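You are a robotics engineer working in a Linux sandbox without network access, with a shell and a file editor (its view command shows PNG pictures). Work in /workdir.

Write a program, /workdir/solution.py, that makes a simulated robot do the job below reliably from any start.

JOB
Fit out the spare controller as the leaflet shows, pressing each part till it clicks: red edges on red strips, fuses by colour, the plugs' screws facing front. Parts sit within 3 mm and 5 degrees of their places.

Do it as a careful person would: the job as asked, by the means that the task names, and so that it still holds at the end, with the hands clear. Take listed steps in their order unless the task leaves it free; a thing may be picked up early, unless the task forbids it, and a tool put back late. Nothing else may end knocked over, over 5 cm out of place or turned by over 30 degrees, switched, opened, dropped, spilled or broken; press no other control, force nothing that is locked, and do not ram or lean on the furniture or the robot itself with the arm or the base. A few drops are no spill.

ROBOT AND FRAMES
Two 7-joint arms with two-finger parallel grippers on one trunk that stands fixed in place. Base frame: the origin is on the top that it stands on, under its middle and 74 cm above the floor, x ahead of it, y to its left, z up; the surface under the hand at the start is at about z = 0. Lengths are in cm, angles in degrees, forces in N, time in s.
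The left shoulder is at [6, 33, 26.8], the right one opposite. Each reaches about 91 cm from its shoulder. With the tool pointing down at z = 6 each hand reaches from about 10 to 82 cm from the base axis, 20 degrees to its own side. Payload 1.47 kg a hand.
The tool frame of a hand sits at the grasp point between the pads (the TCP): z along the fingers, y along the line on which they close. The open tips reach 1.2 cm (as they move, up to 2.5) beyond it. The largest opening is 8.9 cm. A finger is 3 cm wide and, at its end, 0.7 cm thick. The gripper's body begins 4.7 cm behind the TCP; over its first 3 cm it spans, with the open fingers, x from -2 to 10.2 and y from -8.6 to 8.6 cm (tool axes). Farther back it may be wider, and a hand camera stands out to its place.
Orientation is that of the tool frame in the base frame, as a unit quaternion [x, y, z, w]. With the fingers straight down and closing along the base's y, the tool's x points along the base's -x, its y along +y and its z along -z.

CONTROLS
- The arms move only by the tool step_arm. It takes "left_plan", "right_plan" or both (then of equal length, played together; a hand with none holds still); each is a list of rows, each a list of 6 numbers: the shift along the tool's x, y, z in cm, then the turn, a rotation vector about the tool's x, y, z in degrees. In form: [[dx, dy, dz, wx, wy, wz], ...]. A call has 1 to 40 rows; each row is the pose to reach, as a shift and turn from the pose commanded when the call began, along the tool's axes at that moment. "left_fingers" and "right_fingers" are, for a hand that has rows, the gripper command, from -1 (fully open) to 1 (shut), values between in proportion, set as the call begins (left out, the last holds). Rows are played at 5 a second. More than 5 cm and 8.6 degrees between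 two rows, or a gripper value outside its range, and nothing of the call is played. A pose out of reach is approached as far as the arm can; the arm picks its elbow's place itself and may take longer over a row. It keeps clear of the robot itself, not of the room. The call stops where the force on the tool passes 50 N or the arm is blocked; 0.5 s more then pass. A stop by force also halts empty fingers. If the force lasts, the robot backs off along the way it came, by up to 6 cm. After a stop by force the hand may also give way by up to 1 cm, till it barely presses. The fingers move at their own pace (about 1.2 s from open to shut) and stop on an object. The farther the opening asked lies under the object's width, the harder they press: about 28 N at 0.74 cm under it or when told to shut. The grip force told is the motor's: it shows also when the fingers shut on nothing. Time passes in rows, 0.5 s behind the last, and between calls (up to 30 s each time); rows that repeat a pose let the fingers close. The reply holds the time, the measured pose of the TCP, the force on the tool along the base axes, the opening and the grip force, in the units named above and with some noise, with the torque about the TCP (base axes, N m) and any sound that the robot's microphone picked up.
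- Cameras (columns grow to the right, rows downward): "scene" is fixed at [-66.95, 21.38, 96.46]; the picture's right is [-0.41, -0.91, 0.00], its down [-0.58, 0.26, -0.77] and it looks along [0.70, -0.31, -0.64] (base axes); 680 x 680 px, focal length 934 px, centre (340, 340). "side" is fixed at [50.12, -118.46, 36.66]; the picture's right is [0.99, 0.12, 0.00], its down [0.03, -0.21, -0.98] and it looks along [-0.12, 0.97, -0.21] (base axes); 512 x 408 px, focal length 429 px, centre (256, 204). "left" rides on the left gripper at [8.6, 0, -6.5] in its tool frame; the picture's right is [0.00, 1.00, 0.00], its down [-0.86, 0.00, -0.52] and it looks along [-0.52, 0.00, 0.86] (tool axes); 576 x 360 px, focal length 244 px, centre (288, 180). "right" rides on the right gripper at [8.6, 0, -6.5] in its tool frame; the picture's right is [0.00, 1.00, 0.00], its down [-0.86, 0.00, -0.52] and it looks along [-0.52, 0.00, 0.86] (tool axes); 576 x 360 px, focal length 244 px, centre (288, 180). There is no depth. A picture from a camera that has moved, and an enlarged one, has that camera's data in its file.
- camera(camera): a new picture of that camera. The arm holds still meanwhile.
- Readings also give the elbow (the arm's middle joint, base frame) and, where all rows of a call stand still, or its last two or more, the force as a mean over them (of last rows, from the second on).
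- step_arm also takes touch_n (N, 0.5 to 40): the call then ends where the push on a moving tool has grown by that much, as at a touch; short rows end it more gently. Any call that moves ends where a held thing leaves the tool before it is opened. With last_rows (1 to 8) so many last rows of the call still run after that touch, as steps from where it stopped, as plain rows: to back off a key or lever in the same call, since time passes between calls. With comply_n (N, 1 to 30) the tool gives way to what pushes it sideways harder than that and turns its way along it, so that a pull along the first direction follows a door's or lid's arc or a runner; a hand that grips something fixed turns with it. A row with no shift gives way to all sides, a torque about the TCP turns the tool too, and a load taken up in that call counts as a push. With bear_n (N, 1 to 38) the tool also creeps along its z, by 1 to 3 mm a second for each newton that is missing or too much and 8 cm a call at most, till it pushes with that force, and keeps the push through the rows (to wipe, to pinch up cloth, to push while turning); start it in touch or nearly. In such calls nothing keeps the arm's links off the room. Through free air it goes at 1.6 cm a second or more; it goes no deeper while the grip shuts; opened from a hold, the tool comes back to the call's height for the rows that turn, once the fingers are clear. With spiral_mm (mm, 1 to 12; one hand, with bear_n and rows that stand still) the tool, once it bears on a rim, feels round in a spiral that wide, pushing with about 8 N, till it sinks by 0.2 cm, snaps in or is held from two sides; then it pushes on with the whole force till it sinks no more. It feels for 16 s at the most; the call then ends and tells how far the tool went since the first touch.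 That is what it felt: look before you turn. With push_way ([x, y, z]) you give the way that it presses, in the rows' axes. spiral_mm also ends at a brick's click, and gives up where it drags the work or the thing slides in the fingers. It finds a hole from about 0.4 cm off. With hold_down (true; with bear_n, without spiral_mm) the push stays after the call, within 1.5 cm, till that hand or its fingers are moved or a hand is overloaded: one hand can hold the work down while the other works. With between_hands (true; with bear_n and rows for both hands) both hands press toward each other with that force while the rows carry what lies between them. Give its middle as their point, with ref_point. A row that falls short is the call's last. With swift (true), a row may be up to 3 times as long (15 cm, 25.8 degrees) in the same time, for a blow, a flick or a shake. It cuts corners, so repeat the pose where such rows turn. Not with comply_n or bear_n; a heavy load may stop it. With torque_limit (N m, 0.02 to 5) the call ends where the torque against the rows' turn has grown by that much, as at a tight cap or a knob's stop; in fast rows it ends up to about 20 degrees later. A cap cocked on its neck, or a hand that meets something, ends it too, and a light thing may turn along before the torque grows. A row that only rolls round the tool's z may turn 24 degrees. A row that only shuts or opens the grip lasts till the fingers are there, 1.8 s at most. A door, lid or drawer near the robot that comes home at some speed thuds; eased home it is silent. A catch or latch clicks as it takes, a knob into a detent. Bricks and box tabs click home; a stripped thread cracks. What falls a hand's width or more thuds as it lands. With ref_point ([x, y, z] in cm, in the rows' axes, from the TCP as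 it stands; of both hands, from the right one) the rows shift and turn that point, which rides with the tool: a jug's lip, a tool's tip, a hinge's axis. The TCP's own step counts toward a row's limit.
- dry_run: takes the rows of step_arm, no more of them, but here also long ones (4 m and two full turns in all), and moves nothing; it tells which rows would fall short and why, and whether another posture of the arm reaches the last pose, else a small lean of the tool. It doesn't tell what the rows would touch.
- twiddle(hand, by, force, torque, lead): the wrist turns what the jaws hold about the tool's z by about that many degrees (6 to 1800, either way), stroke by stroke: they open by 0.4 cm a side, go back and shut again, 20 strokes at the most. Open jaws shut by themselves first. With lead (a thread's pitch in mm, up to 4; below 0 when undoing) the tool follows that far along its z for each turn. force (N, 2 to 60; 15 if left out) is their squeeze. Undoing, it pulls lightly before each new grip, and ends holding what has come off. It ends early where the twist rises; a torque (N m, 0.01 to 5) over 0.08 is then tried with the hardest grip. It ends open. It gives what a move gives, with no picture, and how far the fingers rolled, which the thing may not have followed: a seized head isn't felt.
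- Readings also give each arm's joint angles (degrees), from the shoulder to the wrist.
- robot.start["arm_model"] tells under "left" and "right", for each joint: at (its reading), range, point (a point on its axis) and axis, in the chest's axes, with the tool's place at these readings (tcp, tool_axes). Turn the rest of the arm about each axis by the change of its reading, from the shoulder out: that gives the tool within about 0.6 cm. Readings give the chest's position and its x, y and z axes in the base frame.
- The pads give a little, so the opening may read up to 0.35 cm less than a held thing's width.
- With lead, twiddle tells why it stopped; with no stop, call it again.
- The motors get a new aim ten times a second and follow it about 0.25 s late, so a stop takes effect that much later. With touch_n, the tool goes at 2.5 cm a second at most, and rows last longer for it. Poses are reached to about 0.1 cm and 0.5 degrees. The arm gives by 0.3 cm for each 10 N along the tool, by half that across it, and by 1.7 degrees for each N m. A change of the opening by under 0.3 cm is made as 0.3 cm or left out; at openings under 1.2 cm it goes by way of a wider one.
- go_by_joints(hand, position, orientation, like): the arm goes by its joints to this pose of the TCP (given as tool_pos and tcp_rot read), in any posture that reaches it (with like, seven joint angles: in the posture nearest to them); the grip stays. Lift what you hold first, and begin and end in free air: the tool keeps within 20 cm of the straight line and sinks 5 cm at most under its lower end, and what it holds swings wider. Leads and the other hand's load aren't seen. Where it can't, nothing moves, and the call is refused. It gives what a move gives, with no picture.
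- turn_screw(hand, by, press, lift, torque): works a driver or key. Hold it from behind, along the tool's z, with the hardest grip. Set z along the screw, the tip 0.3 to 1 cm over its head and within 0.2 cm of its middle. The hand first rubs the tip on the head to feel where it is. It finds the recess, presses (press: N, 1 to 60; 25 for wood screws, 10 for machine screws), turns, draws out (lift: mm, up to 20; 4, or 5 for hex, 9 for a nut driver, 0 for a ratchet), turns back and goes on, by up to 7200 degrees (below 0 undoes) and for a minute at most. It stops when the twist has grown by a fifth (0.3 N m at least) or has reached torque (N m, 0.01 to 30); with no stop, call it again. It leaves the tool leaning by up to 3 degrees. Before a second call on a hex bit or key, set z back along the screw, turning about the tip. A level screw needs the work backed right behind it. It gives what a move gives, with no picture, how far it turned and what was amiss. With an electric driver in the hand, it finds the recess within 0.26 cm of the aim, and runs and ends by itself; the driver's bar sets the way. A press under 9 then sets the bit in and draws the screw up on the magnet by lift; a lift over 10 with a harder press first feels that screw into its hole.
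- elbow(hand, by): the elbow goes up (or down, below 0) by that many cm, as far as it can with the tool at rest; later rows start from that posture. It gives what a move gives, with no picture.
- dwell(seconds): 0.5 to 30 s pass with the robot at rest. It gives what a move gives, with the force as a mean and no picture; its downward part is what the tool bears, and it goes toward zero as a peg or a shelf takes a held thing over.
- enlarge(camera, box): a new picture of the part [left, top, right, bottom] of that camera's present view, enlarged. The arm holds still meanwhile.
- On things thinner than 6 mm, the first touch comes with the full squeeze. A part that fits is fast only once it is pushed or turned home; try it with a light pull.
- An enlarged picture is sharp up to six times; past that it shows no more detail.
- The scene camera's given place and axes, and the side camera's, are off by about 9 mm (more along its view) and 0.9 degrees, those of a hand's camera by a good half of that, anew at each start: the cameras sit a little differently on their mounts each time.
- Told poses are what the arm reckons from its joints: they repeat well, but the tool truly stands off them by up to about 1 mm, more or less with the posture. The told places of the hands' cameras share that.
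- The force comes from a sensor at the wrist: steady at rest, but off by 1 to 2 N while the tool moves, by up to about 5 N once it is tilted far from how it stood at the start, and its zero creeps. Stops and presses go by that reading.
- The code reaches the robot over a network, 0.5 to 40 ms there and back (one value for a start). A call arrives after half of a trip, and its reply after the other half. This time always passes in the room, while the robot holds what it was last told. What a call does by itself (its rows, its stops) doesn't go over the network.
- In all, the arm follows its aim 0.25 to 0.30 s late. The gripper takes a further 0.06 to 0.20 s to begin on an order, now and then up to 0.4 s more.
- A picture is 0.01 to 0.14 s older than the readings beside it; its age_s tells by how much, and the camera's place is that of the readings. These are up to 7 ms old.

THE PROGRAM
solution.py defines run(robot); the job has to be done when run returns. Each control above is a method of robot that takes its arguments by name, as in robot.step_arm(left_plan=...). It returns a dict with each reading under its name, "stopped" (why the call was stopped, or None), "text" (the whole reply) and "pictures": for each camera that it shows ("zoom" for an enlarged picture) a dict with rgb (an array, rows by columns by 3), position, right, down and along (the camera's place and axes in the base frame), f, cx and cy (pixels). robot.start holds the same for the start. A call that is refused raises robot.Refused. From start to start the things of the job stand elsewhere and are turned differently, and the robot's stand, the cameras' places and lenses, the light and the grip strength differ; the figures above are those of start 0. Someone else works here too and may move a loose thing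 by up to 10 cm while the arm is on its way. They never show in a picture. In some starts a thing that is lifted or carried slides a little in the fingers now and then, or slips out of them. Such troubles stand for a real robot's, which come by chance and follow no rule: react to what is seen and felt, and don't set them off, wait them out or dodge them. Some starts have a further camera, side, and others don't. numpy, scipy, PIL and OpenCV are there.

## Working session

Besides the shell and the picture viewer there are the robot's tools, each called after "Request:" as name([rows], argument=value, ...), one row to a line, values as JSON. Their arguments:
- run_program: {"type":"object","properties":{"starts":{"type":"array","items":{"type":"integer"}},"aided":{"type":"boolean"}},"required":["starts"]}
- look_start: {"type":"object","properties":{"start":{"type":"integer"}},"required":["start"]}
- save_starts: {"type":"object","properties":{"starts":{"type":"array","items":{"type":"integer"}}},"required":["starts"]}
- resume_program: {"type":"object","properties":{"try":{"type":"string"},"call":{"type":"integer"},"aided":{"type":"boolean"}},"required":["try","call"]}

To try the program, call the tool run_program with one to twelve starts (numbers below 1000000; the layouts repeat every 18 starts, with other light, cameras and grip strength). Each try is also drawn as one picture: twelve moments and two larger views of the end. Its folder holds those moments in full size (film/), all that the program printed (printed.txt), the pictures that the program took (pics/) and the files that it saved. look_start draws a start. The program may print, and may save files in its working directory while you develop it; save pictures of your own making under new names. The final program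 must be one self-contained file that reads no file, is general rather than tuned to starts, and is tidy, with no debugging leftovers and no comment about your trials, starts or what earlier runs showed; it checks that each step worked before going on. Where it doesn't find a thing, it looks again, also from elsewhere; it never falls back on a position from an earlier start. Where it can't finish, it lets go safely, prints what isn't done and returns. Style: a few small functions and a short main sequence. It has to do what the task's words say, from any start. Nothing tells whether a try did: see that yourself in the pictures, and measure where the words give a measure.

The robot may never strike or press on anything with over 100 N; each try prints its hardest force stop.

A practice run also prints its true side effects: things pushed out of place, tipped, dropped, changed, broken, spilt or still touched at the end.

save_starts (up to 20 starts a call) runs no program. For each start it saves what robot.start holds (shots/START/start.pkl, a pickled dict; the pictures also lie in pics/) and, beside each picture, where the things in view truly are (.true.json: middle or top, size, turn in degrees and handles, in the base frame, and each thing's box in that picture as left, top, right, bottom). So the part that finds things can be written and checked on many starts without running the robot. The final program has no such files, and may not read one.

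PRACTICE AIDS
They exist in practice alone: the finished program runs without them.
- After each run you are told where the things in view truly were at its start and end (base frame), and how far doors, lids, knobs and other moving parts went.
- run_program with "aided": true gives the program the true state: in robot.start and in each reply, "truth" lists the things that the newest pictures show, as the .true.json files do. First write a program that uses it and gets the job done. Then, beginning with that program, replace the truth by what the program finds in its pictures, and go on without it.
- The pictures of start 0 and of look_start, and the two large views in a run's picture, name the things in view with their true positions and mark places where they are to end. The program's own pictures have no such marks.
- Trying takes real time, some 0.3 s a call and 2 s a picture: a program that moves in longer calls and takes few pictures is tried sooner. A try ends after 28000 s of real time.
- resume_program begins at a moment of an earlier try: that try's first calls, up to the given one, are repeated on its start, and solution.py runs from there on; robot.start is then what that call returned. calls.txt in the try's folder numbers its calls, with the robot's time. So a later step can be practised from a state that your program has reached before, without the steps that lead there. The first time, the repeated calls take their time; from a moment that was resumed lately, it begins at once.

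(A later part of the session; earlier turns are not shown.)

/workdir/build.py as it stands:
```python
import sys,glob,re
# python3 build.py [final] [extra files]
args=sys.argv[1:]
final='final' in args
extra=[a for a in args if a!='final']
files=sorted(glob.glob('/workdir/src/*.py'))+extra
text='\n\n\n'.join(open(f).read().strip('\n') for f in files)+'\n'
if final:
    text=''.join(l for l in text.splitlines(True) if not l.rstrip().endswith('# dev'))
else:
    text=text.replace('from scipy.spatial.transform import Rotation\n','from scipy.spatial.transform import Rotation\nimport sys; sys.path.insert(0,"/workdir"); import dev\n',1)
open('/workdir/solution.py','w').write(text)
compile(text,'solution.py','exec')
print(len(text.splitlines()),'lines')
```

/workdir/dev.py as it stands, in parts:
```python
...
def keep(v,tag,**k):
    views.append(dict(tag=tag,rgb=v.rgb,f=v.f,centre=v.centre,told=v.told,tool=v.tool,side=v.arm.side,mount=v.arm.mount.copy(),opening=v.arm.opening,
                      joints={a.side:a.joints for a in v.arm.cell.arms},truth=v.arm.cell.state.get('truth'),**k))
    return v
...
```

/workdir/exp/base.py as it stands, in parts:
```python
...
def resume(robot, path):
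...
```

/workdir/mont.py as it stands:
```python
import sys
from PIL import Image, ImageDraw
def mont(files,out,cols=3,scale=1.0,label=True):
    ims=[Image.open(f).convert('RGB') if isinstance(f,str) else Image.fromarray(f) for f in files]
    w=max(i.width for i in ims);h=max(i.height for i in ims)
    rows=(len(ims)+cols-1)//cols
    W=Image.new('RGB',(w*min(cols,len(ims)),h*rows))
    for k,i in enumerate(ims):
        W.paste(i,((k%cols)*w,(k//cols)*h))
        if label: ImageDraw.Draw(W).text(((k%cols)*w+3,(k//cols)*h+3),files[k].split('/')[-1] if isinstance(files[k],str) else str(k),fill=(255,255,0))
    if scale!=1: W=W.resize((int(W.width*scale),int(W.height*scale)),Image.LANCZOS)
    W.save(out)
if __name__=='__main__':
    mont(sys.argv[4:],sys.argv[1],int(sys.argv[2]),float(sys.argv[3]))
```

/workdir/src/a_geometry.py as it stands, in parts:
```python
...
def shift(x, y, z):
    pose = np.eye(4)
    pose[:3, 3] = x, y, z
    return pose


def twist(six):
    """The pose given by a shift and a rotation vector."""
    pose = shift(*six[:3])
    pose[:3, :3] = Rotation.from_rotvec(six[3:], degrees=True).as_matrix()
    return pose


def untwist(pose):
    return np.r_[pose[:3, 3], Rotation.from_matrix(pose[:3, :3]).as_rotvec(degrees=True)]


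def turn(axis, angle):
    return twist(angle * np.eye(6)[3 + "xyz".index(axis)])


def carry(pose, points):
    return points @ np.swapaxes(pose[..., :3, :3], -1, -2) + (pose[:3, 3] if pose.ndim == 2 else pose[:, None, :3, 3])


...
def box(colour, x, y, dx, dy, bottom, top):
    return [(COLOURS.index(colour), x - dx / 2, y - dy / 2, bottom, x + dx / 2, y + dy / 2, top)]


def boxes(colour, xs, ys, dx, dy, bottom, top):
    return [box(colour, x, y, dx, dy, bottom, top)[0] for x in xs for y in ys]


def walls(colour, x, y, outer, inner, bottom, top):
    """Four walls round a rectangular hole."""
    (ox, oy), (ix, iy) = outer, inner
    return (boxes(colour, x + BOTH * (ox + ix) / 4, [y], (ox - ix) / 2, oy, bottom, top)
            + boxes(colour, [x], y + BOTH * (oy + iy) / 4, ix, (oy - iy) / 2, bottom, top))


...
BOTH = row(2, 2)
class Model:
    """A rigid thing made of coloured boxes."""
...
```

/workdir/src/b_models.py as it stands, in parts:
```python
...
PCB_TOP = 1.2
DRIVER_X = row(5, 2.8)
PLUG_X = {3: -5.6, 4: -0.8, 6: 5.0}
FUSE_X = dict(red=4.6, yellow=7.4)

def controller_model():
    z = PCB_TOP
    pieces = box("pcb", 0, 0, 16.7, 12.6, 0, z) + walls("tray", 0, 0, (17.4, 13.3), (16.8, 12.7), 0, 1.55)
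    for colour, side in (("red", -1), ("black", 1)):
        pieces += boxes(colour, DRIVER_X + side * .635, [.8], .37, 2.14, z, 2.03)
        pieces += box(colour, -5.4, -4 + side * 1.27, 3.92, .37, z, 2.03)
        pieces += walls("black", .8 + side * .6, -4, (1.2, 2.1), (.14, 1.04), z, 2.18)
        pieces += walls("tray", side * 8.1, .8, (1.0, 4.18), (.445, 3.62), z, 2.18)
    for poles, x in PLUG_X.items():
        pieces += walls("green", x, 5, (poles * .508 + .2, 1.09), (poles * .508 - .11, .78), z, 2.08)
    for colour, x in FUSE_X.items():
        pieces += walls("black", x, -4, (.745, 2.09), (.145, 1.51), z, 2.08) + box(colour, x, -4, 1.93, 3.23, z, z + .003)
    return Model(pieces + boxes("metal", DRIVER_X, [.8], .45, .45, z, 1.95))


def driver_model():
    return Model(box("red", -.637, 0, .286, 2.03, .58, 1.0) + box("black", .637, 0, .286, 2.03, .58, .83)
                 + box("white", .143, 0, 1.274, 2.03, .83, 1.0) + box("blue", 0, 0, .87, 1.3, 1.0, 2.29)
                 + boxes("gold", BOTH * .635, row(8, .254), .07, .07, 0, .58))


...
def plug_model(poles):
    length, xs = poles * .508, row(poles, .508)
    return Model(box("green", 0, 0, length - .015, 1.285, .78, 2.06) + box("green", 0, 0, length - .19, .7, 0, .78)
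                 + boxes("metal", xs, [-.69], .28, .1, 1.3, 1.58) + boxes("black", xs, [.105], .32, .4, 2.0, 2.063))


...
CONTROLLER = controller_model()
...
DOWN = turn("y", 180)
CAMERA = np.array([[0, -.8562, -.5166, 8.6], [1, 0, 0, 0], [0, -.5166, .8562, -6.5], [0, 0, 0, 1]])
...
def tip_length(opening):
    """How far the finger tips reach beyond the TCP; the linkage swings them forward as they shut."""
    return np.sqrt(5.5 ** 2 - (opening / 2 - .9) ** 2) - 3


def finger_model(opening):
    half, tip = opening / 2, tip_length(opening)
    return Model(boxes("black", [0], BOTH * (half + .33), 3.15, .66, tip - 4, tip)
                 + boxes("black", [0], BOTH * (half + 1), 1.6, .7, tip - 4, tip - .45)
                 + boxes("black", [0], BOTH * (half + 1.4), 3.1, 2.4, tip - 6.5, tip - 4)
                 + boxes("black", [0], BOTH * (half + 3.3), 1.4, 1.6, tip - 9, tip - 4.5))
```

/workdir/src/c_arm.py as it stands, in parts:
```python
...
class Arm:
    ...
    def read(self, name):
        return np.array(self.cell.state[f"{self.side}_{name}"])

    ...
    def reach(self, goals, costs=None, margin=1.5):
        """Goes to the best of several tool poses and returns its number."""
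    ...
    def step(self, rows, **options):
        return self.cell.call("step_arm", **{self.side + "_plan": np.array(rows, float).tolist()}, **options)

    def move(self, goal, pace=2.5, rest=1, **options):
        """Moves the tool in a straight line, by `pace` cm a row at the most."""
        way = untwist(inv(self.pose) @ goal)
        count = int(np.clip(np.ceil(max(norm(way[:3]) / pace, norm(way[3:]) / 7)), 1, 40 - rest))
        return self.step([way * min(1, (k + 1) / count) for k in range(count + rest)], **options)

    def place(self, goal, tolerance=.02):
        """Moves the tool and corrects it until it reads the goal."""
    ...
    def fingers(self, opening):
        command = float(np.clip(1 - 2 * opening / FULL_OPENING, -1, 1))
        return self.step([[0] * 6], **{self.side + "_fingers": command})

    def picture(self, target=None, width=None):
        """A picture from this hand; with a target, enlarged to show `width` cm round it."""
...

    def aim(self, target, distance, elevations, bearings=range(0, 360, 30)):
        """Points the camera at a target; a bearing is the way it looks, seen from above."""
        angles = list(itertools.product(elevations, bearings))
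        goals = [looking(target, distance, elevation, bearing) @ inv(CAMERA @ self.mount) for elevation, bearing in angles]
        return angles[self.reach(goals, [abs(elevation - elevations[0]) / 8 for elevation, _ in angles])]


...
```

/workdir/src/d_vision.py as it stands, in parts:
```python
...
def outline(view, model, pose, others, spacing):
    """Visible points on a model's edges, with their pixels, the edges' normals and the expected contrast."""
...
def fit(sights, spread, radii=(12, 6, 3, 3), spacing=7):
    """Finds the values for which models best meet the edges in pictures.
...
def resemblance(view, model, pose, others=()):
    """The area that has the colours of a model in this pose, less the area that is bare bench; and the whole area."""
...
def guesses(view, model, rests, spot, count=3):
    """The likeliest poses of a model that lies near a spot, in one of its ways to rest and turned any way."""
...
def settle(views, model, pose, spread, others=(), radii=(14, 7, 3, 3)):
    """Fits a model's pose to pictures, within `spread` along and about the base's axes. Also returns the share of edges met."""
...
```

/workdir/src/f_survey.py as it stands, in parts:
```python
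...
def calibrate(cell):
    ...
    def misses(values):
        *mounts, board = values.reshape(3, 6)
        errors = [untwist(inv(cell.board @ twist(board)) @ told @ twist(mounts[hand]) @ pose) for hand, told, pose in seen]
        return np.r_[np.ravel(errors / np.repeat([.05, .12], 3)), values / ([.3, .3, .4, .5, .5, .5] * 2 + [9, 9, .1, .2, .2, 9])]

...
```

View /workdir/v/a.png

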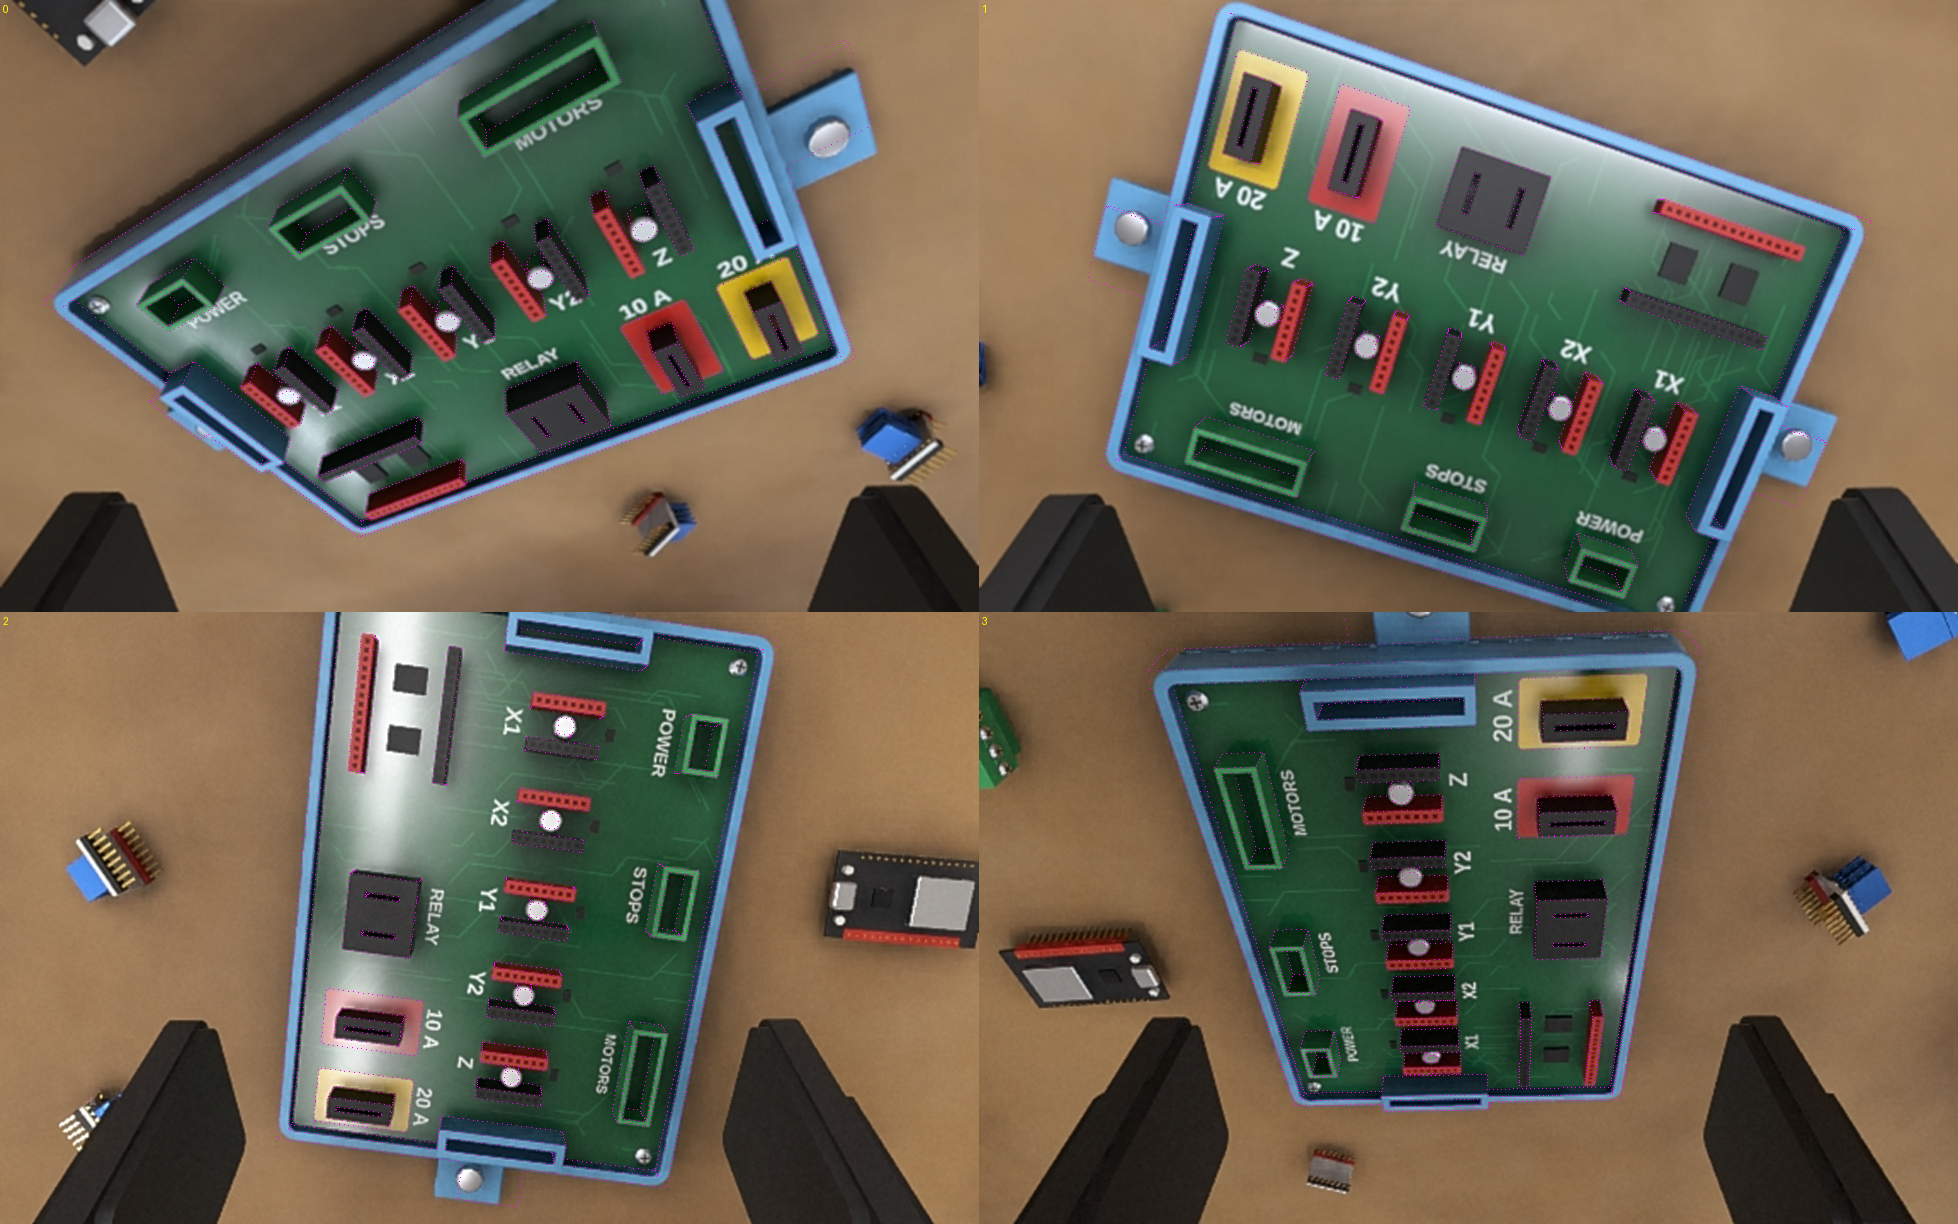

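```bash
cd /workdir; 
python3 - <<'E'
s=open('src/b_models.py').read()
a=s.index('def controller_model');b=s.index('def driver_model')
s=s[:a]+'''def controller_model():
    z = PCB_TOP
    pieces = box("pcb", 0, 0, 17.3, 12.7, 0, z + .03) + walls("tray", 0, 0, (18, 13.4), (17.3, 12.7), 0, 1.58)
    pieces += boxes("tray", BOTH * 10.1, [0], 2.2, 2.4, 0, .4) + boxes("metal", DRIVER_X, [.8], .45, .45, z, 1.95)
    for colour, side in (("red", -1), ("black", 1)):
        pieces += boxes(colour, DRIVER_X + side * .635, [.8], .377, 2.144, z, 2.05)
        pieces += box(colour, -5.4, -4 + side * 1.27, 3.92, .377, z, 2.05)
        pieces += walls("black", .8 + side * .6, -4, (1.2, 2.1), (.135, 1.045), z, 2.2)
        pieces += walls("tray", side * 8.1, .8, (1.0, 4.19), (.44, 3.635), z, 2.2)
    for poles, x in PLUG_X.items():
        pieces += walls("green", x, 5, (poles * .508 + .19, 1.095), (poles * .508 - .125, .775), z, 2.1)
    for colour, x in FUSE_X.items():
        pieces += walls("black", x, -4, (.745, 2.09), (.14, 1.52), z, 2.09) + box(colour, x, -4, 1.935, 3.23, z, z + .035)
    return Model(pieces)


'''+s[b:]
open('src/b_models.py','w').write(s)
s=open('src/f_survey.py').read()
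s=s.replace("[.3, .3, .4, .5, .5, .5] * 2 + [9, 9, .1, .2, .2, 9]","[.5, .5, 1.5, .6, .6, .6] * 2 + [9, 9, .04, .06, .06, 9]")
open('src/f_survey.py','w').write(s)
E
cat > exp/e2.py <<'E'
def resting(model, pose):
    points = carry(pose, model.corners)
    return shift(*-carry(pose, model.middle)[:2], -points[:, 2].min()) @ pose


def grip(axis, width, lean, tip, flip):
    return shift(*tip) @ turn("z", 90 * (axis == "x")) @ turn("y", lean) @ DOWN @ turn("z", 180 * flip) @ shift(0, 0, -tip_length(width))


def inspect(arm, model, rests, spot):
    arm.aim(spot, 20, (80, 70))
    v1 = dev.keep(arm.picture(spot, 2.2 * norm(model.size)), 'part')
    fits = [settle([v1], model, g, [.3, .3, .1, 2, 2, 8]) for g in guesses(v1, model, [resting(model, r) for r in rests], spot)]
    for p, sh in fits:
        dev.P('guess', untwist(p), sh, resemblance(v1, model, p))
    pose = max(fits, key=lambda f: f[1] * resemblance(v1, model, f[0])[0])[0]
    return pose


def say(cell, arm, tag):
    s = cell.state
    dev.P(tag, 't=%.1f' % s['time'], 'tcp', untwist(inv(cell.board) @ arm.pose)[:3], 'F', arm.read('wrist_force'), 'open', arm.opening, arm.read('finger_force'), s['stopped'],
          [l for l in s['text'].splitlines() if not l.startswith(('left_', 'right_', 'chest', 'time', 'truth'))])


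def pick(arm, pose, grips, width):
    arm.fingers(width + 1.5)
    k = arm.reach([pose @ g @ shift(0, 0, -5) for g in grips], margin=1)
    arm.place(pose @ grips[k])
    say(arm.cell, arm, 'down')
    arm.fingers(0)
    say(arm.cell, arm, 'shut')
    held = inv(arm.pose) @ pose
    arm.move(shift(0, 0, 6) @ arm.pose)
    say(arm.cell, arm, 'up')
    return held


def measure(arm, model, held, views_from):
    """part pose in the board frame, from pictures that show both"""
    cell = arm.cell
    pose = arm.pose @ held
    views = [dev.keep(a.picture(carry(pose, model.middle * [1, 1, 0]), max(5, 1.3 * norm(model.size))), 'align') for a in views_from]
    rel = inv(cell.board) @ pose
    def sights(x):
        out = []
        for k, v in enumerate(views):
            eye = inv(v.pose) @ pose @ twist(x[6 + 6 * k:12 + 6 * k]) @ inv(rel)
            part = eye @ rel @ twist(x[:6])
            fing = (finger_model(arm.opening), eye @ rel @ inv(held))
            out += [(v, model, part, [fing]), (v, CONTROLLER, eye, [fing, (model, part)])]
        return out
    x, sh = fit(sights, [.3, .3, .3, 3, 3, 3] + [.15, .15, .15, .2, .2, .2] * len(views), (24, 14, 8, 4, 3))
    dev.P('measure', x.reshape(-1, 6), sh)
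    for k, (v, m, T, o) in enumerate(sights(x)):
        im = v.rgb.copy() if k % 2 == 0 else im
        for q in outline(v, m, T, o, 3)[1]:
            im[int(round(q[1])), int(round(q[0]))] = (255, 0, 255)
        if k % 2:
            dev.img('align_%d_%d.png' % (len(dev.views), k // 2), im)
    return rel @ twist(x[:6])


def experiment(robot):
    cell = resume(robot, '010_start0')
    L, R = cell.arms
    model = plug_model(4)
    pose = inspect(R, model, [np.eye(4), turn('x', 90), turn('x', -90)], np.array([43.1, -13.9, 1]))
    held = pick(R, pose, [grip('x', 2.02, 0, (0, 0, 1.05), f) for f in (0, 1)], 2.02)
    seat = shift(-.8, 5, 2.1 - .78)
    goal = shift(0, 0, 1.3) @ seat
    R.reach([cell.board @ shift(0, 0, 3) @ goal @ inv(held)], margin=1)
    R.place(cell.board @ goal @ inv(held))
    dev.P(L.aim(carry(cell.board, goal[:3, 3]), 22, (35, 42)))
    for _ in range(2):
        measure(R, model, held, [R])
        rel = measure(R, model, held, [R, L])
        dev.P('error', untwist(inv(goal) @ rel))
        held = inv(R.pose) @ cell.board @ rel
        R.place(cell.board @ goal @ inv(held))
        say(cell, R, 'aligned')
    R.move(R.pose @ shift(0, 0, 1.5), pace=.15, touch_n=4)
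    say(cell, R, 'touch')
    dev.P('z', untwist(inv(seat) @ inv(cell.board) @ R.pose @ held))
    for f in (10, 20, 30, 38):
        R.step([[0] * 6] * 6, bear_n=f)
        say(cell, R, 'bear %d' % f)
        dev.P('z', untwist(inv(seat) @ inv(cell.board) @ R.pose @ held))
    dev.P('error', untwist(inv(seat) @ measure(R, model, held, [R, L])))
    R.fingers(3)
    say(cell, R, 'open')
    R.move(R.pose @ shift(0, 0, -5))
E
python3 build.py exp/base.py exp/e2.py
```

```text
846 lines
```

Request:
resume_program(try="010_start0", call=36)

```text
start 0: the program crashed; ended at 74 s after 15 calls; force stops 0; side effects: cb plug stops is still touched; picture: runs/011_start0/film.png
truly, at the start (base frame, cm): stepper driver middle [27.2, -33.1, 0.7], turned 84.0 degrees; stepper driver middle [43.8, -23.6, 0.7], turned 151.0 degrees; stepper driver middle [22.8, -1.5, 0.7], turned 107.0 degrees; stepper driver middle [20.5, -27.1, 0.7], turned -97.0 degrees; stepper driver middle [20.3, 20.1, 0.7], turned 130.0 degrees; processor board middle [37.1, -7.0, 0.7], turned 48.0 degrees; relay middle [10.3, 2.7, 0.9], turned 160.0 degrees; red fuse middle [53.1, -37.1, 1.4], turned -74.0 degrees; yellow fuse middle [52.0, -33.2, 1.4], turned -74.0 degrees; small terminal plug middle [44.6, -29.8, 0.7], turned 1.0 degrees; medium terminal plug middle [43.1, -13.9, 1.1], turned -44.0 degrees; large terminal plug middle [47.9, -26.6, 1.1], turned -54.0 degrees; fan bridge middle [72.6, -30.2, 2.2], turned -107.0 degrees; fan middle [41.0, -37.4, 0.8], turned -138.0 degrees; controller leaflet middle [56.4, -1.9, 13.3], turned -54.0 degrees; fuse holder middle [52.5, -35.1, 0.6], turned -74.0 degrees
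truly, at the end (base frame, cm): stepper driver middle [27.2, -33.1, 0.7], turned 84.0 degrees; stepper driver middle [43.8, -23.6, 0.7], turned 151.0 degrees; stepper driver middle [22.8, -1.5, 0.7], turned 107.0 degrees; stepper driver middle [20.5, -27.1, 0.7], turned -97.0 degrees; stepper driver middle [20.3, 20.1, 0.7], turned 130.0 degrees; processor board middle [37.1, -7.0, 0.7], turned 48.0 degrees; relay middle [10.3, 2.7, 0.9], turned 160.0 degrees; red fuse middle [53.1, -37.1, 1.4], turned -74.0 degrees; yellow fuse middle [52.0, -33.2, 1.4], turned -74.0 degrees; small terminal plug middle [44.6, -29.8, 0.7], turned 1.0 degrees; medium terminal plug middle [32.2, -13.1, 3.6], turned -45.0 degrees; large terminal plug middle [47.9, -26.6, 1.1], turned -54.0 degrees; fan bridge middle [72.6, -30.2, 2.2], turned -107.0 degrees; fan middle [41.0, -37.4, 0.8], turned -138.0 degrees; controller leaflet middle [56.4, -1.9, 13.3], turned -54.0 degrees; fuse holder middle [52.5, -35.1, 0.6], turned -74.0 degrees
Traceback (most recent call last):
  File "solution.py", line 750, in run
    experiment(robot)
    ~~~~~~~~~~^^^^^^^
  File "solution.py", line 828, in experiment
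    dev.P(L.aim(carry(cell.board, goal[:3, 3]), 22, (35, 42)))
          ~~~~~^^^^^^^^^^^^^^^^^^^^^^^^^^^^^^^^^^^^^^^^^^^^^^
  File "solution.py", line 416, in aim
    return angles[self.reach(goals, [abs(elevation - elevations[0]) / 8 for elevation, _ in angles])]
                  ~~~~~~~~~~^^^^^^^^^^^^^^^^^^^^^^^^^^^^^^^^^^^^^^^^^^^^^^^^^^^^^^^^^^^^^^^^^^^^^^^^
  File "solution.py", line 367, in reach
    raise Trouble(f"the {self.side} hand finds no clear way")
<run_path>.Trouble: the left hand finds no clear way
```

```bash
cd /workdir; d=$(ls -d runs/* | tail -1); echo $d; cat $d/dbg.txt $d/printed.txt; tail -3 $d/calls.txt
```

```text
runs/011_start0
guess [ 43.081 -13.849   0.017   0.399   0.093 -44.567] 0.7974215 (np.float64(2.0056431201730036), np.float64(3.2385965009765623))
guess [ 43.056 -13.869   0.009   0.455   0.353 134.917] 0.5391972 (np.float64(1.6878726586179882), np.float64(3.248592169189453))
guess [ 42.046 -14.827   0.676 -85.446  34.675 -34.732] 0.34442666 (np.float64(1.130551393031599), np.float64(4.44057560357666))
down t=64.8 tcp [ 7.347 12.064  3.675] F [ 0.  -0.2  0.1] open 3.61 0.0 None ["right joints allow a turn about the tool's z of: [240.0, -200.0]"]
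shut t=66.2 tcp [ 7.354 12.071  3.675] F [ 0.1 -0.1  0. ] open 2.05 27.7 None ["right joints allow a turn about the tool's z of: [240.0, -200.0]"]
up t=67.6 tcp [ 7.322 11.979  9.674] F [ 0.1 -0.1  0. ] open 2.05 28.1 None ["right joints allow a turn about the tool's z of: [190.0, -150.0]"]
Traceback (most recent call last):
  File "solution.py", line 750, in run
    experiment(robot)
    ~~~~~~~~~~^^^^^^^
  File "solution.py", line 828, in experiment
    dev.P(L.aim(carry(cell.board, goal[:3, 3]), 22, (35, 42)))
          ~~~~~^^^^^^^^^^^^^^^^^^^^^^^^^^^^^^^^^^^^^^^^^^^^^^
  File "solution.py", line 416, in aim
    return angles[self.reach(goals, [abs(elevation - elevations[0]) / 8 for elevation, _ in angles])]
                  ~~~~~~~~~~^^^^^^^^^^^^^^^^^^^^^^^^^^^^^^^^^^^^^^^^^^^^^^^^^^^^^^^^^^^^^^^^^^^^^^^^
  File "solution.py", line 367, in reach
    raise Trouble(f"the {self.side} hand finds no clear way")
<run_path>.Trouble: the left hand finds no clear way
49 71.4 s step_arm
50 72.5 s step_arm
51 73.7 s step_arm
```

```bash
cd /workdir; 
python3 - <<'E'
s=open('src/c_arm.py').read()
a=s.index('    def aim(')
s=s[:a]+'''    def aim(self, target, distance, elevations, bearings=range(0, 360, 30), rolls=(0,)):
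        """Points the camera at a target. A bearing is the way it looks, seen from above; the first elevation is preferred."""
        angles = list(itertools.product(elevations, bearings, rolls))
        cameras = [shift(*target) @ turn("z", bearing + 90) @ turn("x", 90 + elevation) @ shift(0, 0, -distance) @ turn("z", roll)
                   for elevation, bearing, roll in angles]
        return angles[self.reach(cameras @ inv(CAMERA @ self.mount), [abs(angle[0] - elevations[0]) / 8 for angle in angles])]
'''
open('src/c_arm.py','w').write(s)
s=open('exp/e2.py').read()
s=s.replace("22, (35, 42)))","28, (35, 42), rolls=(0, 90, 180, 270)))")
open('exp/e2.py','w').write(s)
E
python3 build.py exp/base.py exp/e2.py
```

```text
842 lines
```

Request:
resume_program(try="010_start0", call=36)

```text
start 0: the program ran to its end; ended at 104 s after 40 calls; force stops 0; side effects: none; picture: runs/012_start0/film.png
truly, at the start (base frame, cm): stepper driver middle [27.2, -33.1, 0.7], turned 84.0 degrees; stepper driver middle [43.8, -23.6, 0.7], turned 151.0 degrees; stepper driver middle [22.8, -1.5, 0.7], turned 107.0 degrees; stepper driver middle [20.5, -27.1, 0.7], turned -97.0 degrees; stepper driver middle [20.3, 20.1, 0.7], turned 130.0 degrees; processor board middle [37.1, -7.0, 0.7], turned 48.0 degrees; relay middle [10.3, 2.7, 0.9], turned 160.0 degrees; red fuse middle [53.1, -37.1, 1.4], turned -74.0 degrees; yellow fuse middle [52.0, -33.2, 1.4], turned -74.0 degrees; small terminal plug middle [44.6, -29.8, 0.7], turned 1.0 degrees; medium terminal plug middle [43.1, -13.9, 1.1], turned -44.0 degrees; large terminal plug middle [47.9, -26.6, 1.1], turned -54.0 degrees; fan bridge middle [72.6, -30.2, 2.2], turned -107.0 degrees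; fan middle [41.0, -37.4, 0.8], turned -138.0 degrees; controller leaflet middle [56.4, -1.9, 13.3], turned -54.0 degrees; fuse holder middle [52.5, -35.1, 0.6], turned -74.0 degrees
truly, at the end (base frame, cm): stepper driver middle [27.2, -33.1, 0.7], turned 84.0 degrees; stepper driver middle [43.8, -23.6, 0.7], turned 151.0 degrees; stepper driver middle [22.8, -1.5, 0.7], turned 107.0 degrees; stepper driver middle [20.5, -27.1, 0.7], turned -97.0 degrees; stepper driver middle [20.3, 20.1, 0.7], turned 130.0 degrees; processor board middle [37.1, -7.0, 0.7], turned 48.0 degrees; relay middle [10.3, 2.7, 0.9], turned 160.0 degrees; red fuse middle [53.1, -37.1, 1.4], turned -74.0 degrees; yellow fuse middle [52.0, -33.2, 1.4], turned -74.0 degrees; small terminal plug middle [44.6, -29.8, 0.7], turned 1.0 degrees; medium terminal plug middle [32.3, -13.2, 2.4], turned -46.0 degrees; large terminal plug middle [47.9, -26.6, 1.1], turned -54.0 degrees; fan bridge middle [72.6, -30.2, 2.2], turned -107.0 degrees; fan middle [41.0, -37.4, 0.8], turned -138.0 degrees; controller leaflet middle [56.4, -1.9, 13.3], turned -54.0 degrees; fuse holder middle [52.5, -35.1, 0.6], turned -74.0 degrees
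```

```bash
cd /workdir; d=$(ls -d runs/* | tail -1); echo $d; cat $d/dbg.txt $d/printed.txt; tail -3 $d/calls.txt; python3 mont.py v/a.png 3 1 $d/align*.png
```

```text
runs/012_start0
guess [ 43.067 -13.852   0.017   0.156  -0.046 -44.679] 0.8574593 (np.float64(1.9830883499756455), np.float64(3.2435943350830074))
guess [ 43.014 -13.873   0.003   1.08    1.151 134.98 ] 0.6300382 (np.float64(1.7105302285036927), np.float64(3.2286008327636715))
guess [ 42.029 -14.81    0.71  -87.545  35.449 -35.216] 0.49397522 (np.float64(1.1180983699540235), np.float64(4.455569105895996))
down t=64.9 tcp [ 7.227 12.072  3.575] F [-0.2  0.   0.1] open 3.61 0.0 None ["right joints allow a turn about the tool's z of: [240.0, -200.0]"]
shut t=66.3 tcp [ 7.227 12.072  3.575] F [-0.1  0.   0.4] open 2.05 27.7 None ["right joints allow a turn about the tool's z of: [240.0, -200.0]"]
up t=67.7 tcp [ 7.259 12.014  9.635] F [0.  0.  0.1] open 2.05 28.1 None ["right joints allow a turn about the tool's z of: [190.0, -150.0]"]
(35, 330, 0)
measure [[-0.188 -0.12  -0.123  0.422 -0.05  -0.289]
 [ 0.018 -0.073 -0.035  0.058 -0.052  0.029]] [0.553 0.655]
measure [[-0.181 -0.03  -0.017  0.182 -0.519  0.012]
 [ 0.02  -0.071 -0.041  0.06  -0.056  0.026]
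 [-0.077  0.058 -0.091  0.196  0.236 -0.038]] [0.517 0.638 0.121 0.726]
error [-0.156 -0.033 -0.002  0.173 -0.572  0.298]
aligned t=84.3 tcp [-0.596  5.069  6.118] F [-0.3 -0.2  0. ] open 2.05 28.1 None ["right joints allow a turn about the tool's z of: [190.0, -170.0]"]
measure [[ 0.001 -0.096 -0.122  0.389  0.339 -0.11 ]
 [ 0.023 -0.062 -0.037  0.077 -0.05  -0.031]] [0.55  0.676]
measure [[ 0.015  0.024  0.037 -0.173 -0.354  0.626]
 [ 0.029 -0.071 -0.043  0.071 -0.05  -0.024]
 [-0.081  0.06  -0.092  0.183  0.242 -0.034]] [0.509 0.685 0.212 0.721]
error [ 0.091  0.037 -0.004 -0.552 -0.448  0.462]
aligned t=90.8 tcp [-0.617  5.062  6.118] F [-0.1  0.   0.2] open 2.05 28.0 None ["right joints allow a turn about the tool's z of: [190.0, -170.0]"]
touch t=92.8 tcp [-0.651  4.974  5.328] F [-0.2 -0.2  0.2] open 2.05 28.0 stopped in row 7 (right hand): the force on the tool changed by as much as was asked; the commanded pose now lies on the row's line, as far along as the tool got ["right joints allow a turn about the tool's z of: [190.0, -170.0]", "stopped in row 7 (right hand): the force on the tool changed by as much as was asked; the commanded pose now lies on the row's line, as far along as the tool got"]
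z [-0.012 -0.06   0.507 -0.606  0.321 -0.003]
bear 10 t=94.5 tcp [-0.644  5.012  4.918] F [-3.6 -2.9  9.1] open 2.05 28.2 None ["right joints allow a turn about the tool's z of: [180.0, -160.0]"]
z [ 0.001 -0.025  0.097 -0.649  0.215  0.103]
bear 20 t=96.3 tcp [-0.644  5.012  4.888] F [-7.1 -5.3 19.5] open 2.05 27.7 None ["right joints allow a turn about the tool's z of: [180.0, -160.0]"]
z [ 0.005 -0.034  0.067 -0.798  0.153  0.21 ]
bear 30 t=98.0 tcp [-0.665  4.978  4.788] F [-11.3  -9.6  29.3] open 2.05 27.9 None ["right joints allow a turn about the tool's z of: [180.0, -160.0]", 'heard: snap']
z [-0.016 -0.069 -0.033 -0.8    0.154  0.104]
bear 38 t=99.8 tcp [-0.651  5.049  4.598] F [-15.2  -9.1  39.4] open 2.0 27.6 None ["right joints allow a turn about the tool's z of: [180.0, -160.0]"]
z [ 0.016  0.026 -0.223 -0.421 -0.13   0.1  ]
measure [[ 0.048 -0.412 -0.117 -0.003 -0.851 -0.309]
 [ 0.019 -0.036  0.025  0.047 -0.047 -0.018]
 [-0.084  0.066 -0.089  0.239  0.254 -0.045]] [0.389 0.619 0.221 0.713]
error [ 0.065 -0.386 -0.338 -0.423 -0.982 -0.205]
open t=102.4 tcp [-0.658  5.028  4.588] F [-0.2  0.   0.5] open 2.97 0.1 None ["right joints allow a turn about the tool's z of: [180.0, -160.0]"]
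74 99.8 s enlarge
75 102.4 s step_arm
76 103.6 s step_arm
```

View /workdir/v/a.png

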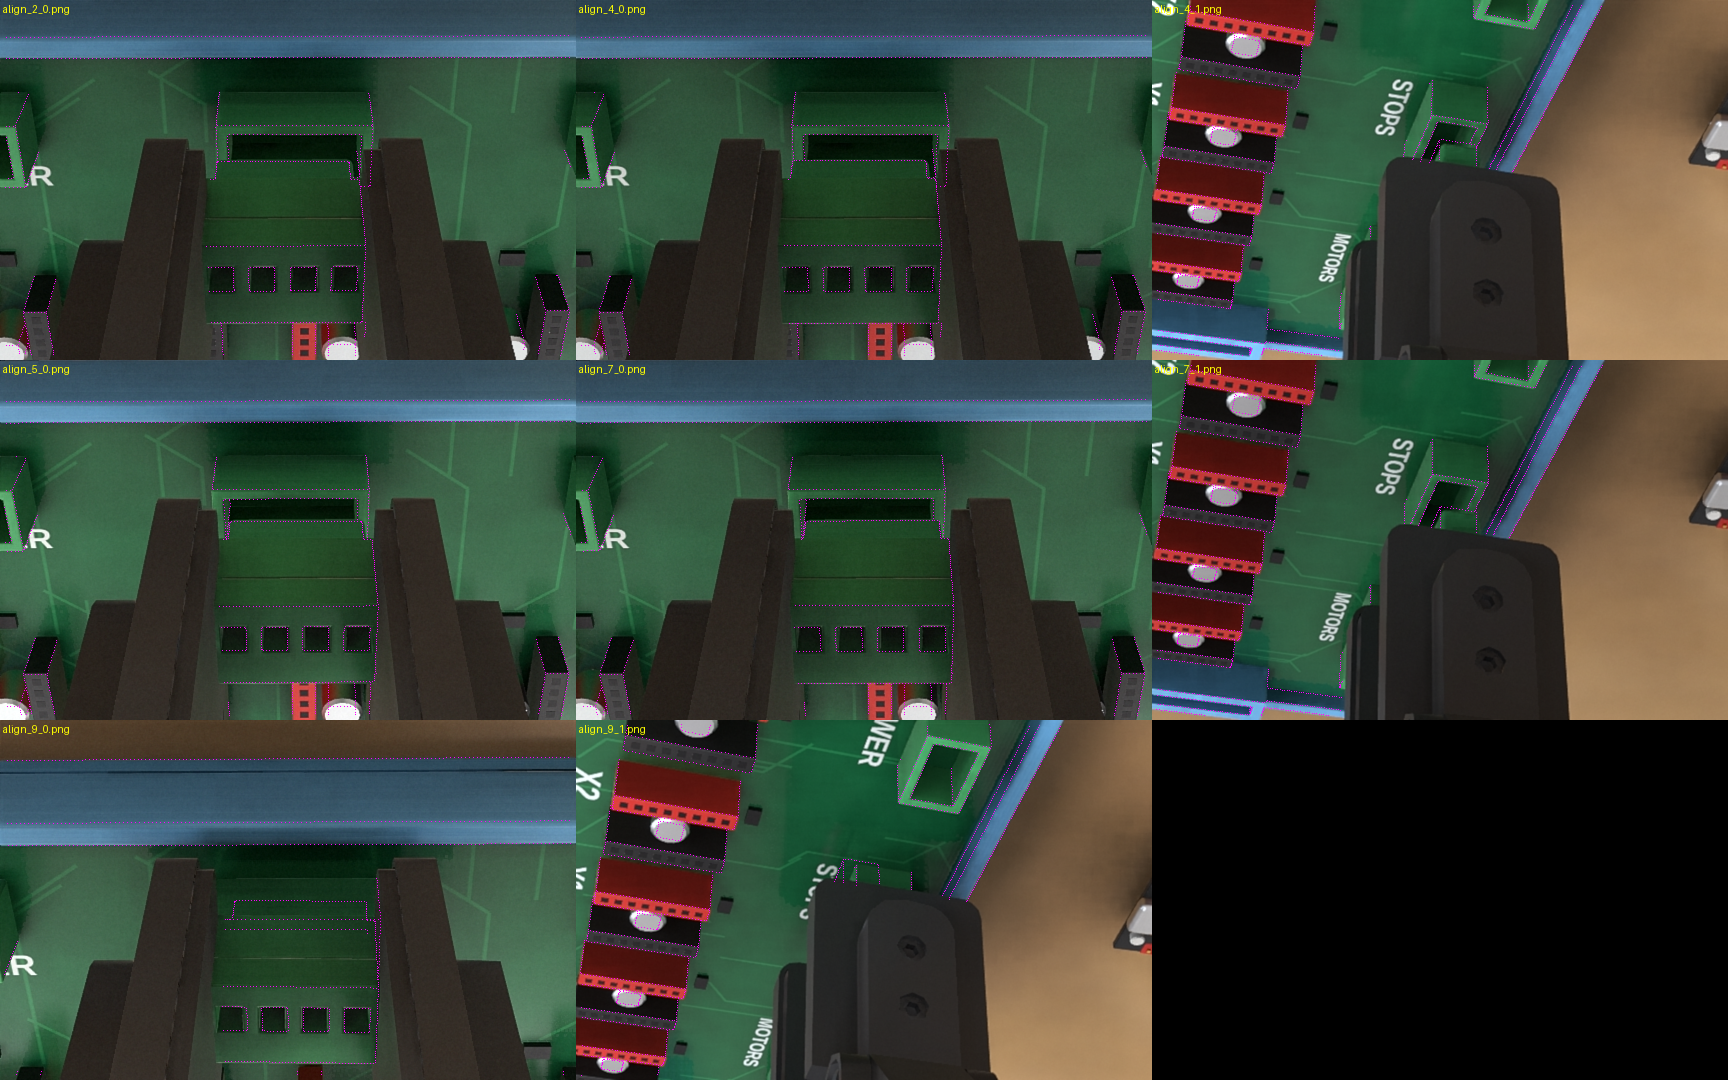

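```bash
cd /workdir; 
python3 - <<'E'
s=open('exp/e2.py').read()
open('exp/tools.py','w').write(s[:s.index('def experiment')].rstrip()+'\n')
E
cat > exp/e3.py <<'E'
def experiment(robot):
    cell = resume(robot, '010_start0')
    L, R = cell.arms
    goal = cell.board @ shift(0, 0, 9) @ turn('z', 90) @ DOWN
    R.reach([goal, goal @ turn('z', 180)])
    P0 = R.pose
    def show(tag):
        dev.P(tag, untwist(inv(P0) @ R.pose), R.joints)
    for k in range(2):
        R.step([[0] * 6] * 2); show('rest')
    for ax in (0, 2):
        for d in [.03] * 6 + [-.03] * 8 + [.3, -.3]:
            R.step([np.eye(6)[ax] * d] * 3); show('%d %+.2f' % (ax, d))
    for k in range(6):
        R.step([[0, 0, .2, 0, 0, 0]] * 2); show('down')
    for k in range(2):
        R.step([[0] * 6] * 5); show('rest')
    dev.P(cell.state['text'])
E
python3 build.py exp/base.py exp/tools.py exp/e3.py
```

```text
831 lines
```

Request:
resume_program(try="010_start0", call=36)

```text
start 0: the program ran to its end; ended at 104 s after 43 calls; force stops 0; side effects: none; picture: runs/013_start0/film.png
truly, at the start (base frame, cm): stepper driver middle [27.2, -33.1, 0.7], turned 84.0 degrees; stepper driver middle [43.8, -23.6, 0.7], turned 151.0 degrees; stepper driver middle [22.8, -1.5, 0.7], turned 107.0 degrees; stepper driver middle [20.5, -27.1, 0.7], turned -97.0 degrees; stepper driver middle [20.3, 20.1, 0.7], turned 130.0 degrees; processor board middle [37.1, -7.0, 0.7], turned 48.0 degrees; relay middle [10.3, 2.7, 0.9], turned 160.0 degrees; red fuse middle [53.1, -37.1, 1.4], turned -74.0 degrees; yellow fuse middle [52.0, -33.2, 1.4], turned -74.0 degrees; small terminal plug middle [44.6, -29.8, 0.7], turned 1.0 degrees; medium terminal plug middle [43.1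, -13.9, 1.1], turned -44.0 degrees; large terminal plug middle [47.9, -26.6, 1.1], turned -54.0 degrees; fan bridge middle [72.6, -30.2, 2.2], turned -107.0 degrees; fan middle [41.0, -37.4, 0.8], turned -138.0 degrees; controller leaflet middle [56.4, -1.9, 13.3], turned -54.0 degrees; fuse holder middle [52.5, -35.1, 0.6], turned -74.0 degrees
truly, at the end (base frame, cm): stepper driver middle [27.2, -33.1, 0.7], turned 84.0 degrees; stepper driver middle [43.8, -23.6, 0.7], turned 151.0 degrees; stepper driver middle [22.8, -1.5, 0.7], turned 107.0 degrees; stepper driver middle [20.5, -27.1, 0.7], turned -97.0 degrees; stepper driver middle [20.3, 20.1, 0.7], turned 130.0 degrees; processor board middle [37.1, -7.0, 0.7], turned 48.0 degrees; relay middle [10.3, 2.7, 0.9], turned 160.0 degrees; red fuse middle [53.1, -37.1, 1.4], turned -74.0 degrees; yellow fuse middle [52.0, -33.2, 1.4], turned -74.0 degrees; small terminal plug middle [44.6, -29.8, 0.7], turned 1.0 degrees; medium terminal plug middle [43.1, -13.9, 1.1], turned -44.0 degrees; large terminal plug middle [47.9, -26.6, 1.1], turned -54.0 degrees; fan bridge middle [72.6, -30.2, 2.2], turned -107.0 degrees; fan middle [41.0, -37.4, 0.8], turned -138.0 degrees; fuse holder middle [52.5, -35.1, 0.6], turned -74.0 degrees; controller leaflet middle [56.4, -1.9, 13.3], turned -54.0 degrees
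```

```bash
cd /workdir; d=$(ls -d runs/* | tail -1); echo $d; cat $d/dbg.txt $d/printed.txt
```

```text
runs/013_start0
rest [ 0.106 -0.036 -0.071 -0.106 -0.044  0.   ] [ 34.1 -22.9   0.1 164.5  -0.2  38.7 -10.5]
rest [ 0.106 -0.036 -0.071 -0.106 -0.044  0.   ] [ 34.1 -22.9   0.1 164.5  -0.2  38.7 -10.5]
0 +0.03 [ 0.106 -0.036 -0.071 -0.106 -0.044  0.   ] [ 34.1 -22.9   0.1 164.5  -0.2  38.7 -10.5]
0 +0.03 [ 0.106 -0.036 -0.071 -0.106 -0.044  0.   ] [ 34.1 -22.9   0.1 164.5  -0.2  38.7 -10.5]
0 +0.03 [ 0.106 -0.036 -0.071 -0.106 -0.044  0.   ] [ 34.1 -22.9   0.1 164.5  -0.2  38.7 -10.5]
0 +0.03 [ 0.212 -0.057 -0.061 -0.106 -0.044  0.   ] [ 34.2 -22.7   0.2 164.3  -0.1  38.7 -10.4]
0 +0.03 [ 0.254  0.056 -0.072 -0.106 -0.044  0.   ] [ 34.1 -22.5   0.1 164.2  -0.2  38.6 -10.6]
0 +0.03 [ 0.254  0.056 -0.072 -0.106 -0.044  0.   ] [ 34.1 -22.5   0.1 164.2  -0.2  38.6 -10.6]
0 -0.03 [ 0.254  0.056 -0.072 -0.106 -0.044  0.   ] [ 34.1 -22.5   0.1 164.2  -0.2  38.6 -10.6]
0 -0.03 [ 0.254  0.056 -0.072 -0.106 -0.044  0.   ] [ 34.1 -22.5   0.1 164.2  -0.2  38.6 -10.6]
0 -0.03 [ 0.254  0.056 -0.072 -0.106 -0.044  0.   ] [ 34.1 -22.5   0.1 164.2  -0.2  38.6 -10.6]
0 -0.03 [ 0.113 -0.043 -0.061 -0.106 -0.044  0.   ] [ 34.1 -22.9   0.1 164.5  -0.2  38.7 -10.5]
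0 -0.03 [ 0.113 -0.043 -0.051 -0.106 -0.044  0.   ] [ 34.1 -22.8   0.1 164.5  -0.2  38.7 -10.5]
0 -0.03 [ 0.113 -0.043 -0.061 -0.106 -0.044  0.   ] [ 34.1 -22.8   0.1 164.5  -0.2  38.7 -10.5]
0 -0.03 [ 0.014  0.014 -0.05  -0.106 -0.044  0.   ] [ 34.  -23.1   0.1 164.7  -0.2  38.7 -10.6]
0 -0.03 [ 0.021  0.007 -0.05  -0.106 -0.044  0.   ] [ 34.  -23.    0.1 164.6  -0.2  38.8 -10.6]
0 +0.30 [ 0.339 -0.015 -0.052 -0.106 -0.044  0.   ] [ 34.1 -22.3   0.2 164.1  -0.2  38.6 -10.5]
0 -0.30 [ 0.007  0.035 -0.06  -0.106 -0.044  0.   ] [ 34.  -23.1   0.1 164.7  -0.2  38.8 -10.6]
2 +0.03 [ 0.007  0.035 -0.06  -0.106 -0.044  0.   ] [ 34.  -23.1   0.1 164.7  -0.2  38.8 -10.6]
2 +0.03 [-0.014  0.     0.03  -0.106 -0.044  0.   ] [ 34.  -22.9   0.1 164.8  -0.2  38.5 -10.6]
2 +0.03 [-0.007  0.007  0.03  -0.106 -0.044  0.   ] [ 34.  -22.9   0.1 164.8  -0.2  38.5 -10.6]
2 +0.03 [-0.007  0.007  0.03  -0.106 -0.044  0.   ] [ 34.  -22.9   0.1 164.8  -0.2  38.5 -10.6]
2 +0.03 [ 0.001 -0.014  0.18  -0.106 -0.044  0.   ] [ 34.  -22.7   0.1 164.8  -0.2  38.2 -10.6]
2 +0.03 [ 0.008 -0.007  0.17  -0.106 -0.044  0.   ] [ 34.  -22.7   0.1 164.8  -0.2  38.2 -10.6]
2 -0.03 [ 0.008 -0.007  0.17  -0.106 -0.044  0.   ] [ 34.  -22.7   0.1 164.8  -0.2  38.2 -10.6]
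2 -0.03 [ 0.015  0.     0.06  -0.106 -0.044  0.   ] [ 34.  -22.9   0.1 164.8  -0.2  38.5 -10.6]
2 -0.03 [ 0.015  0.     0.06  -0.106 -0.044  0.   ] [ 34.  -22.9   0.1 164.8  -0.2  38.5 -10.6]
2 -0.03 [ 0.015  0.     0.06  -0.106 -0.044  0.   ] [ 34.  -22.9   0.1 164.8  -0.2  38.5 -10.6]
2 -0.03 [-0.007  0.007 -0.06  -0.106 -0.044  0.   ] [ 34.  -23.1   0.1 164.7  -0.2  38.7 -10.6]
2 -0.03 [-0.007  0.007 -0.05  -0.106 -0.044  0.   ] [ 34.  -23.1   0.1 164.7  -0.2  38.7 -10.6]
2 -0.03 [-0.007  0.007 -0.05  -0.106 -0.044  0.   ] [ 34.  -23.1   0.1 164.7  -0.2  38.7 -10.6]
2 -0.03 [-0.007  0.007 -0.05  -0.106 -0.044  0.   ] [ 34.  -23.1   0.1 164.7  -0.2  38.7 -10.6]
2 +0.30 [ 0.015  0.014  0.17  -0.106 -0.044  0.   ] [ 34.  -22.6   0.1 164.8  -0.2  38.1 -10.6]
2 -0.30 [ 0.049 -0.007 -0.12  -0.106 -0.044  0.   ] [ 34.  -23.2   0.1 164.6  -0.2  38.9 -10.6]
down [ 0.001  0.     0.09  -0.106 -0.044  0.   ] [ 34.  -22.8   0.1 164.8  -0.2  38.4 -10.6]
down [ 0.002 -0.014  0.3   -0.106 -0.044  0.   ] [ 34.  -22.4   0.1 164.9  -0.2  37.8 -10.6]
down [ 0.003  0.014  0.5   -0.106 -0.044  0.   ] [ 34.  -21.9   0.2 165.   -0.2  37.3 -10.6]
down [ 0.005  0.     0.73  -0.106 -0.044  0.   ] [ 34.  -21.5   0.2 165.2  -0.2  36.8 -10.6]
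down [ 0.048  0.015  0.95  -0.106 -0.044  0.   ] [ 34.  -21.    0.2 165.2  -0.2  36.2 -10.6]
down [ 0.05   0.015  1.14  -0.106 -0.044  0.   ] [ 33.9 -20.6   0.2 165.3  -0.2  35.6 -10.6]
rest [ 0.05   0.015  1.13  -0.106 -0.044  0.   ] [ 33.9 -20.6   0.2 165.3  -0.2  35.6 -10.6]
rest [ 0.05   0.015  1.13  -0.106 -0.044  0.   ] [ 33.9 -20.6   0.2 165.3  -0.2  35.6 -10.6]
time: 104.2
left_tool_pos: [27.65, 29.2, 38.0]
left_tcp_rot: [-0.642, 0.767, 0.002, -0.002]
left_wrist_force: [-0.2, -0.3, 0.0]
left_mean force: [-0.27, -0.27, -0.06]
left_wrist_torque: [0.06, -0.03, 0.01]
left_opening: 8.88
left_finger_force: 0.1
left_joint angles: [9.8, -48.2, 0.1, 130.1, 0.1, 98.3, -90.3]
left_elbow: [-12.11, 36.1, 50.3]
right_tool_pos: [29.35, -17.24, 7.87]
right_tcp_rot: [0.924, 0.382, -0.003, 0.002]
right_wrist_force: [-0.2, -0.1, 0.3]
right_mean force: [-0.15, 0.0, 0.22]
right_wrist_torque: [0.02, -0.02, 0.0]
right_opening: 8.88
right_finger_force: 0.0
right_joint angles: [33.9, -20.6, 0.2, 165.3, -0.2, 35.6, -10.6]
right_elbow: [1.5, -36.0, 56.1]
right joints allow a turn about the tool's z of: [230.0, -210.0]
chest position: [-0.01, 0.0, 26.8]
chest axes: [[1.0, 0.0, 0.0], [0.0, 1.0, 0.0], [0.0, 0.0, 1.0]]
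```

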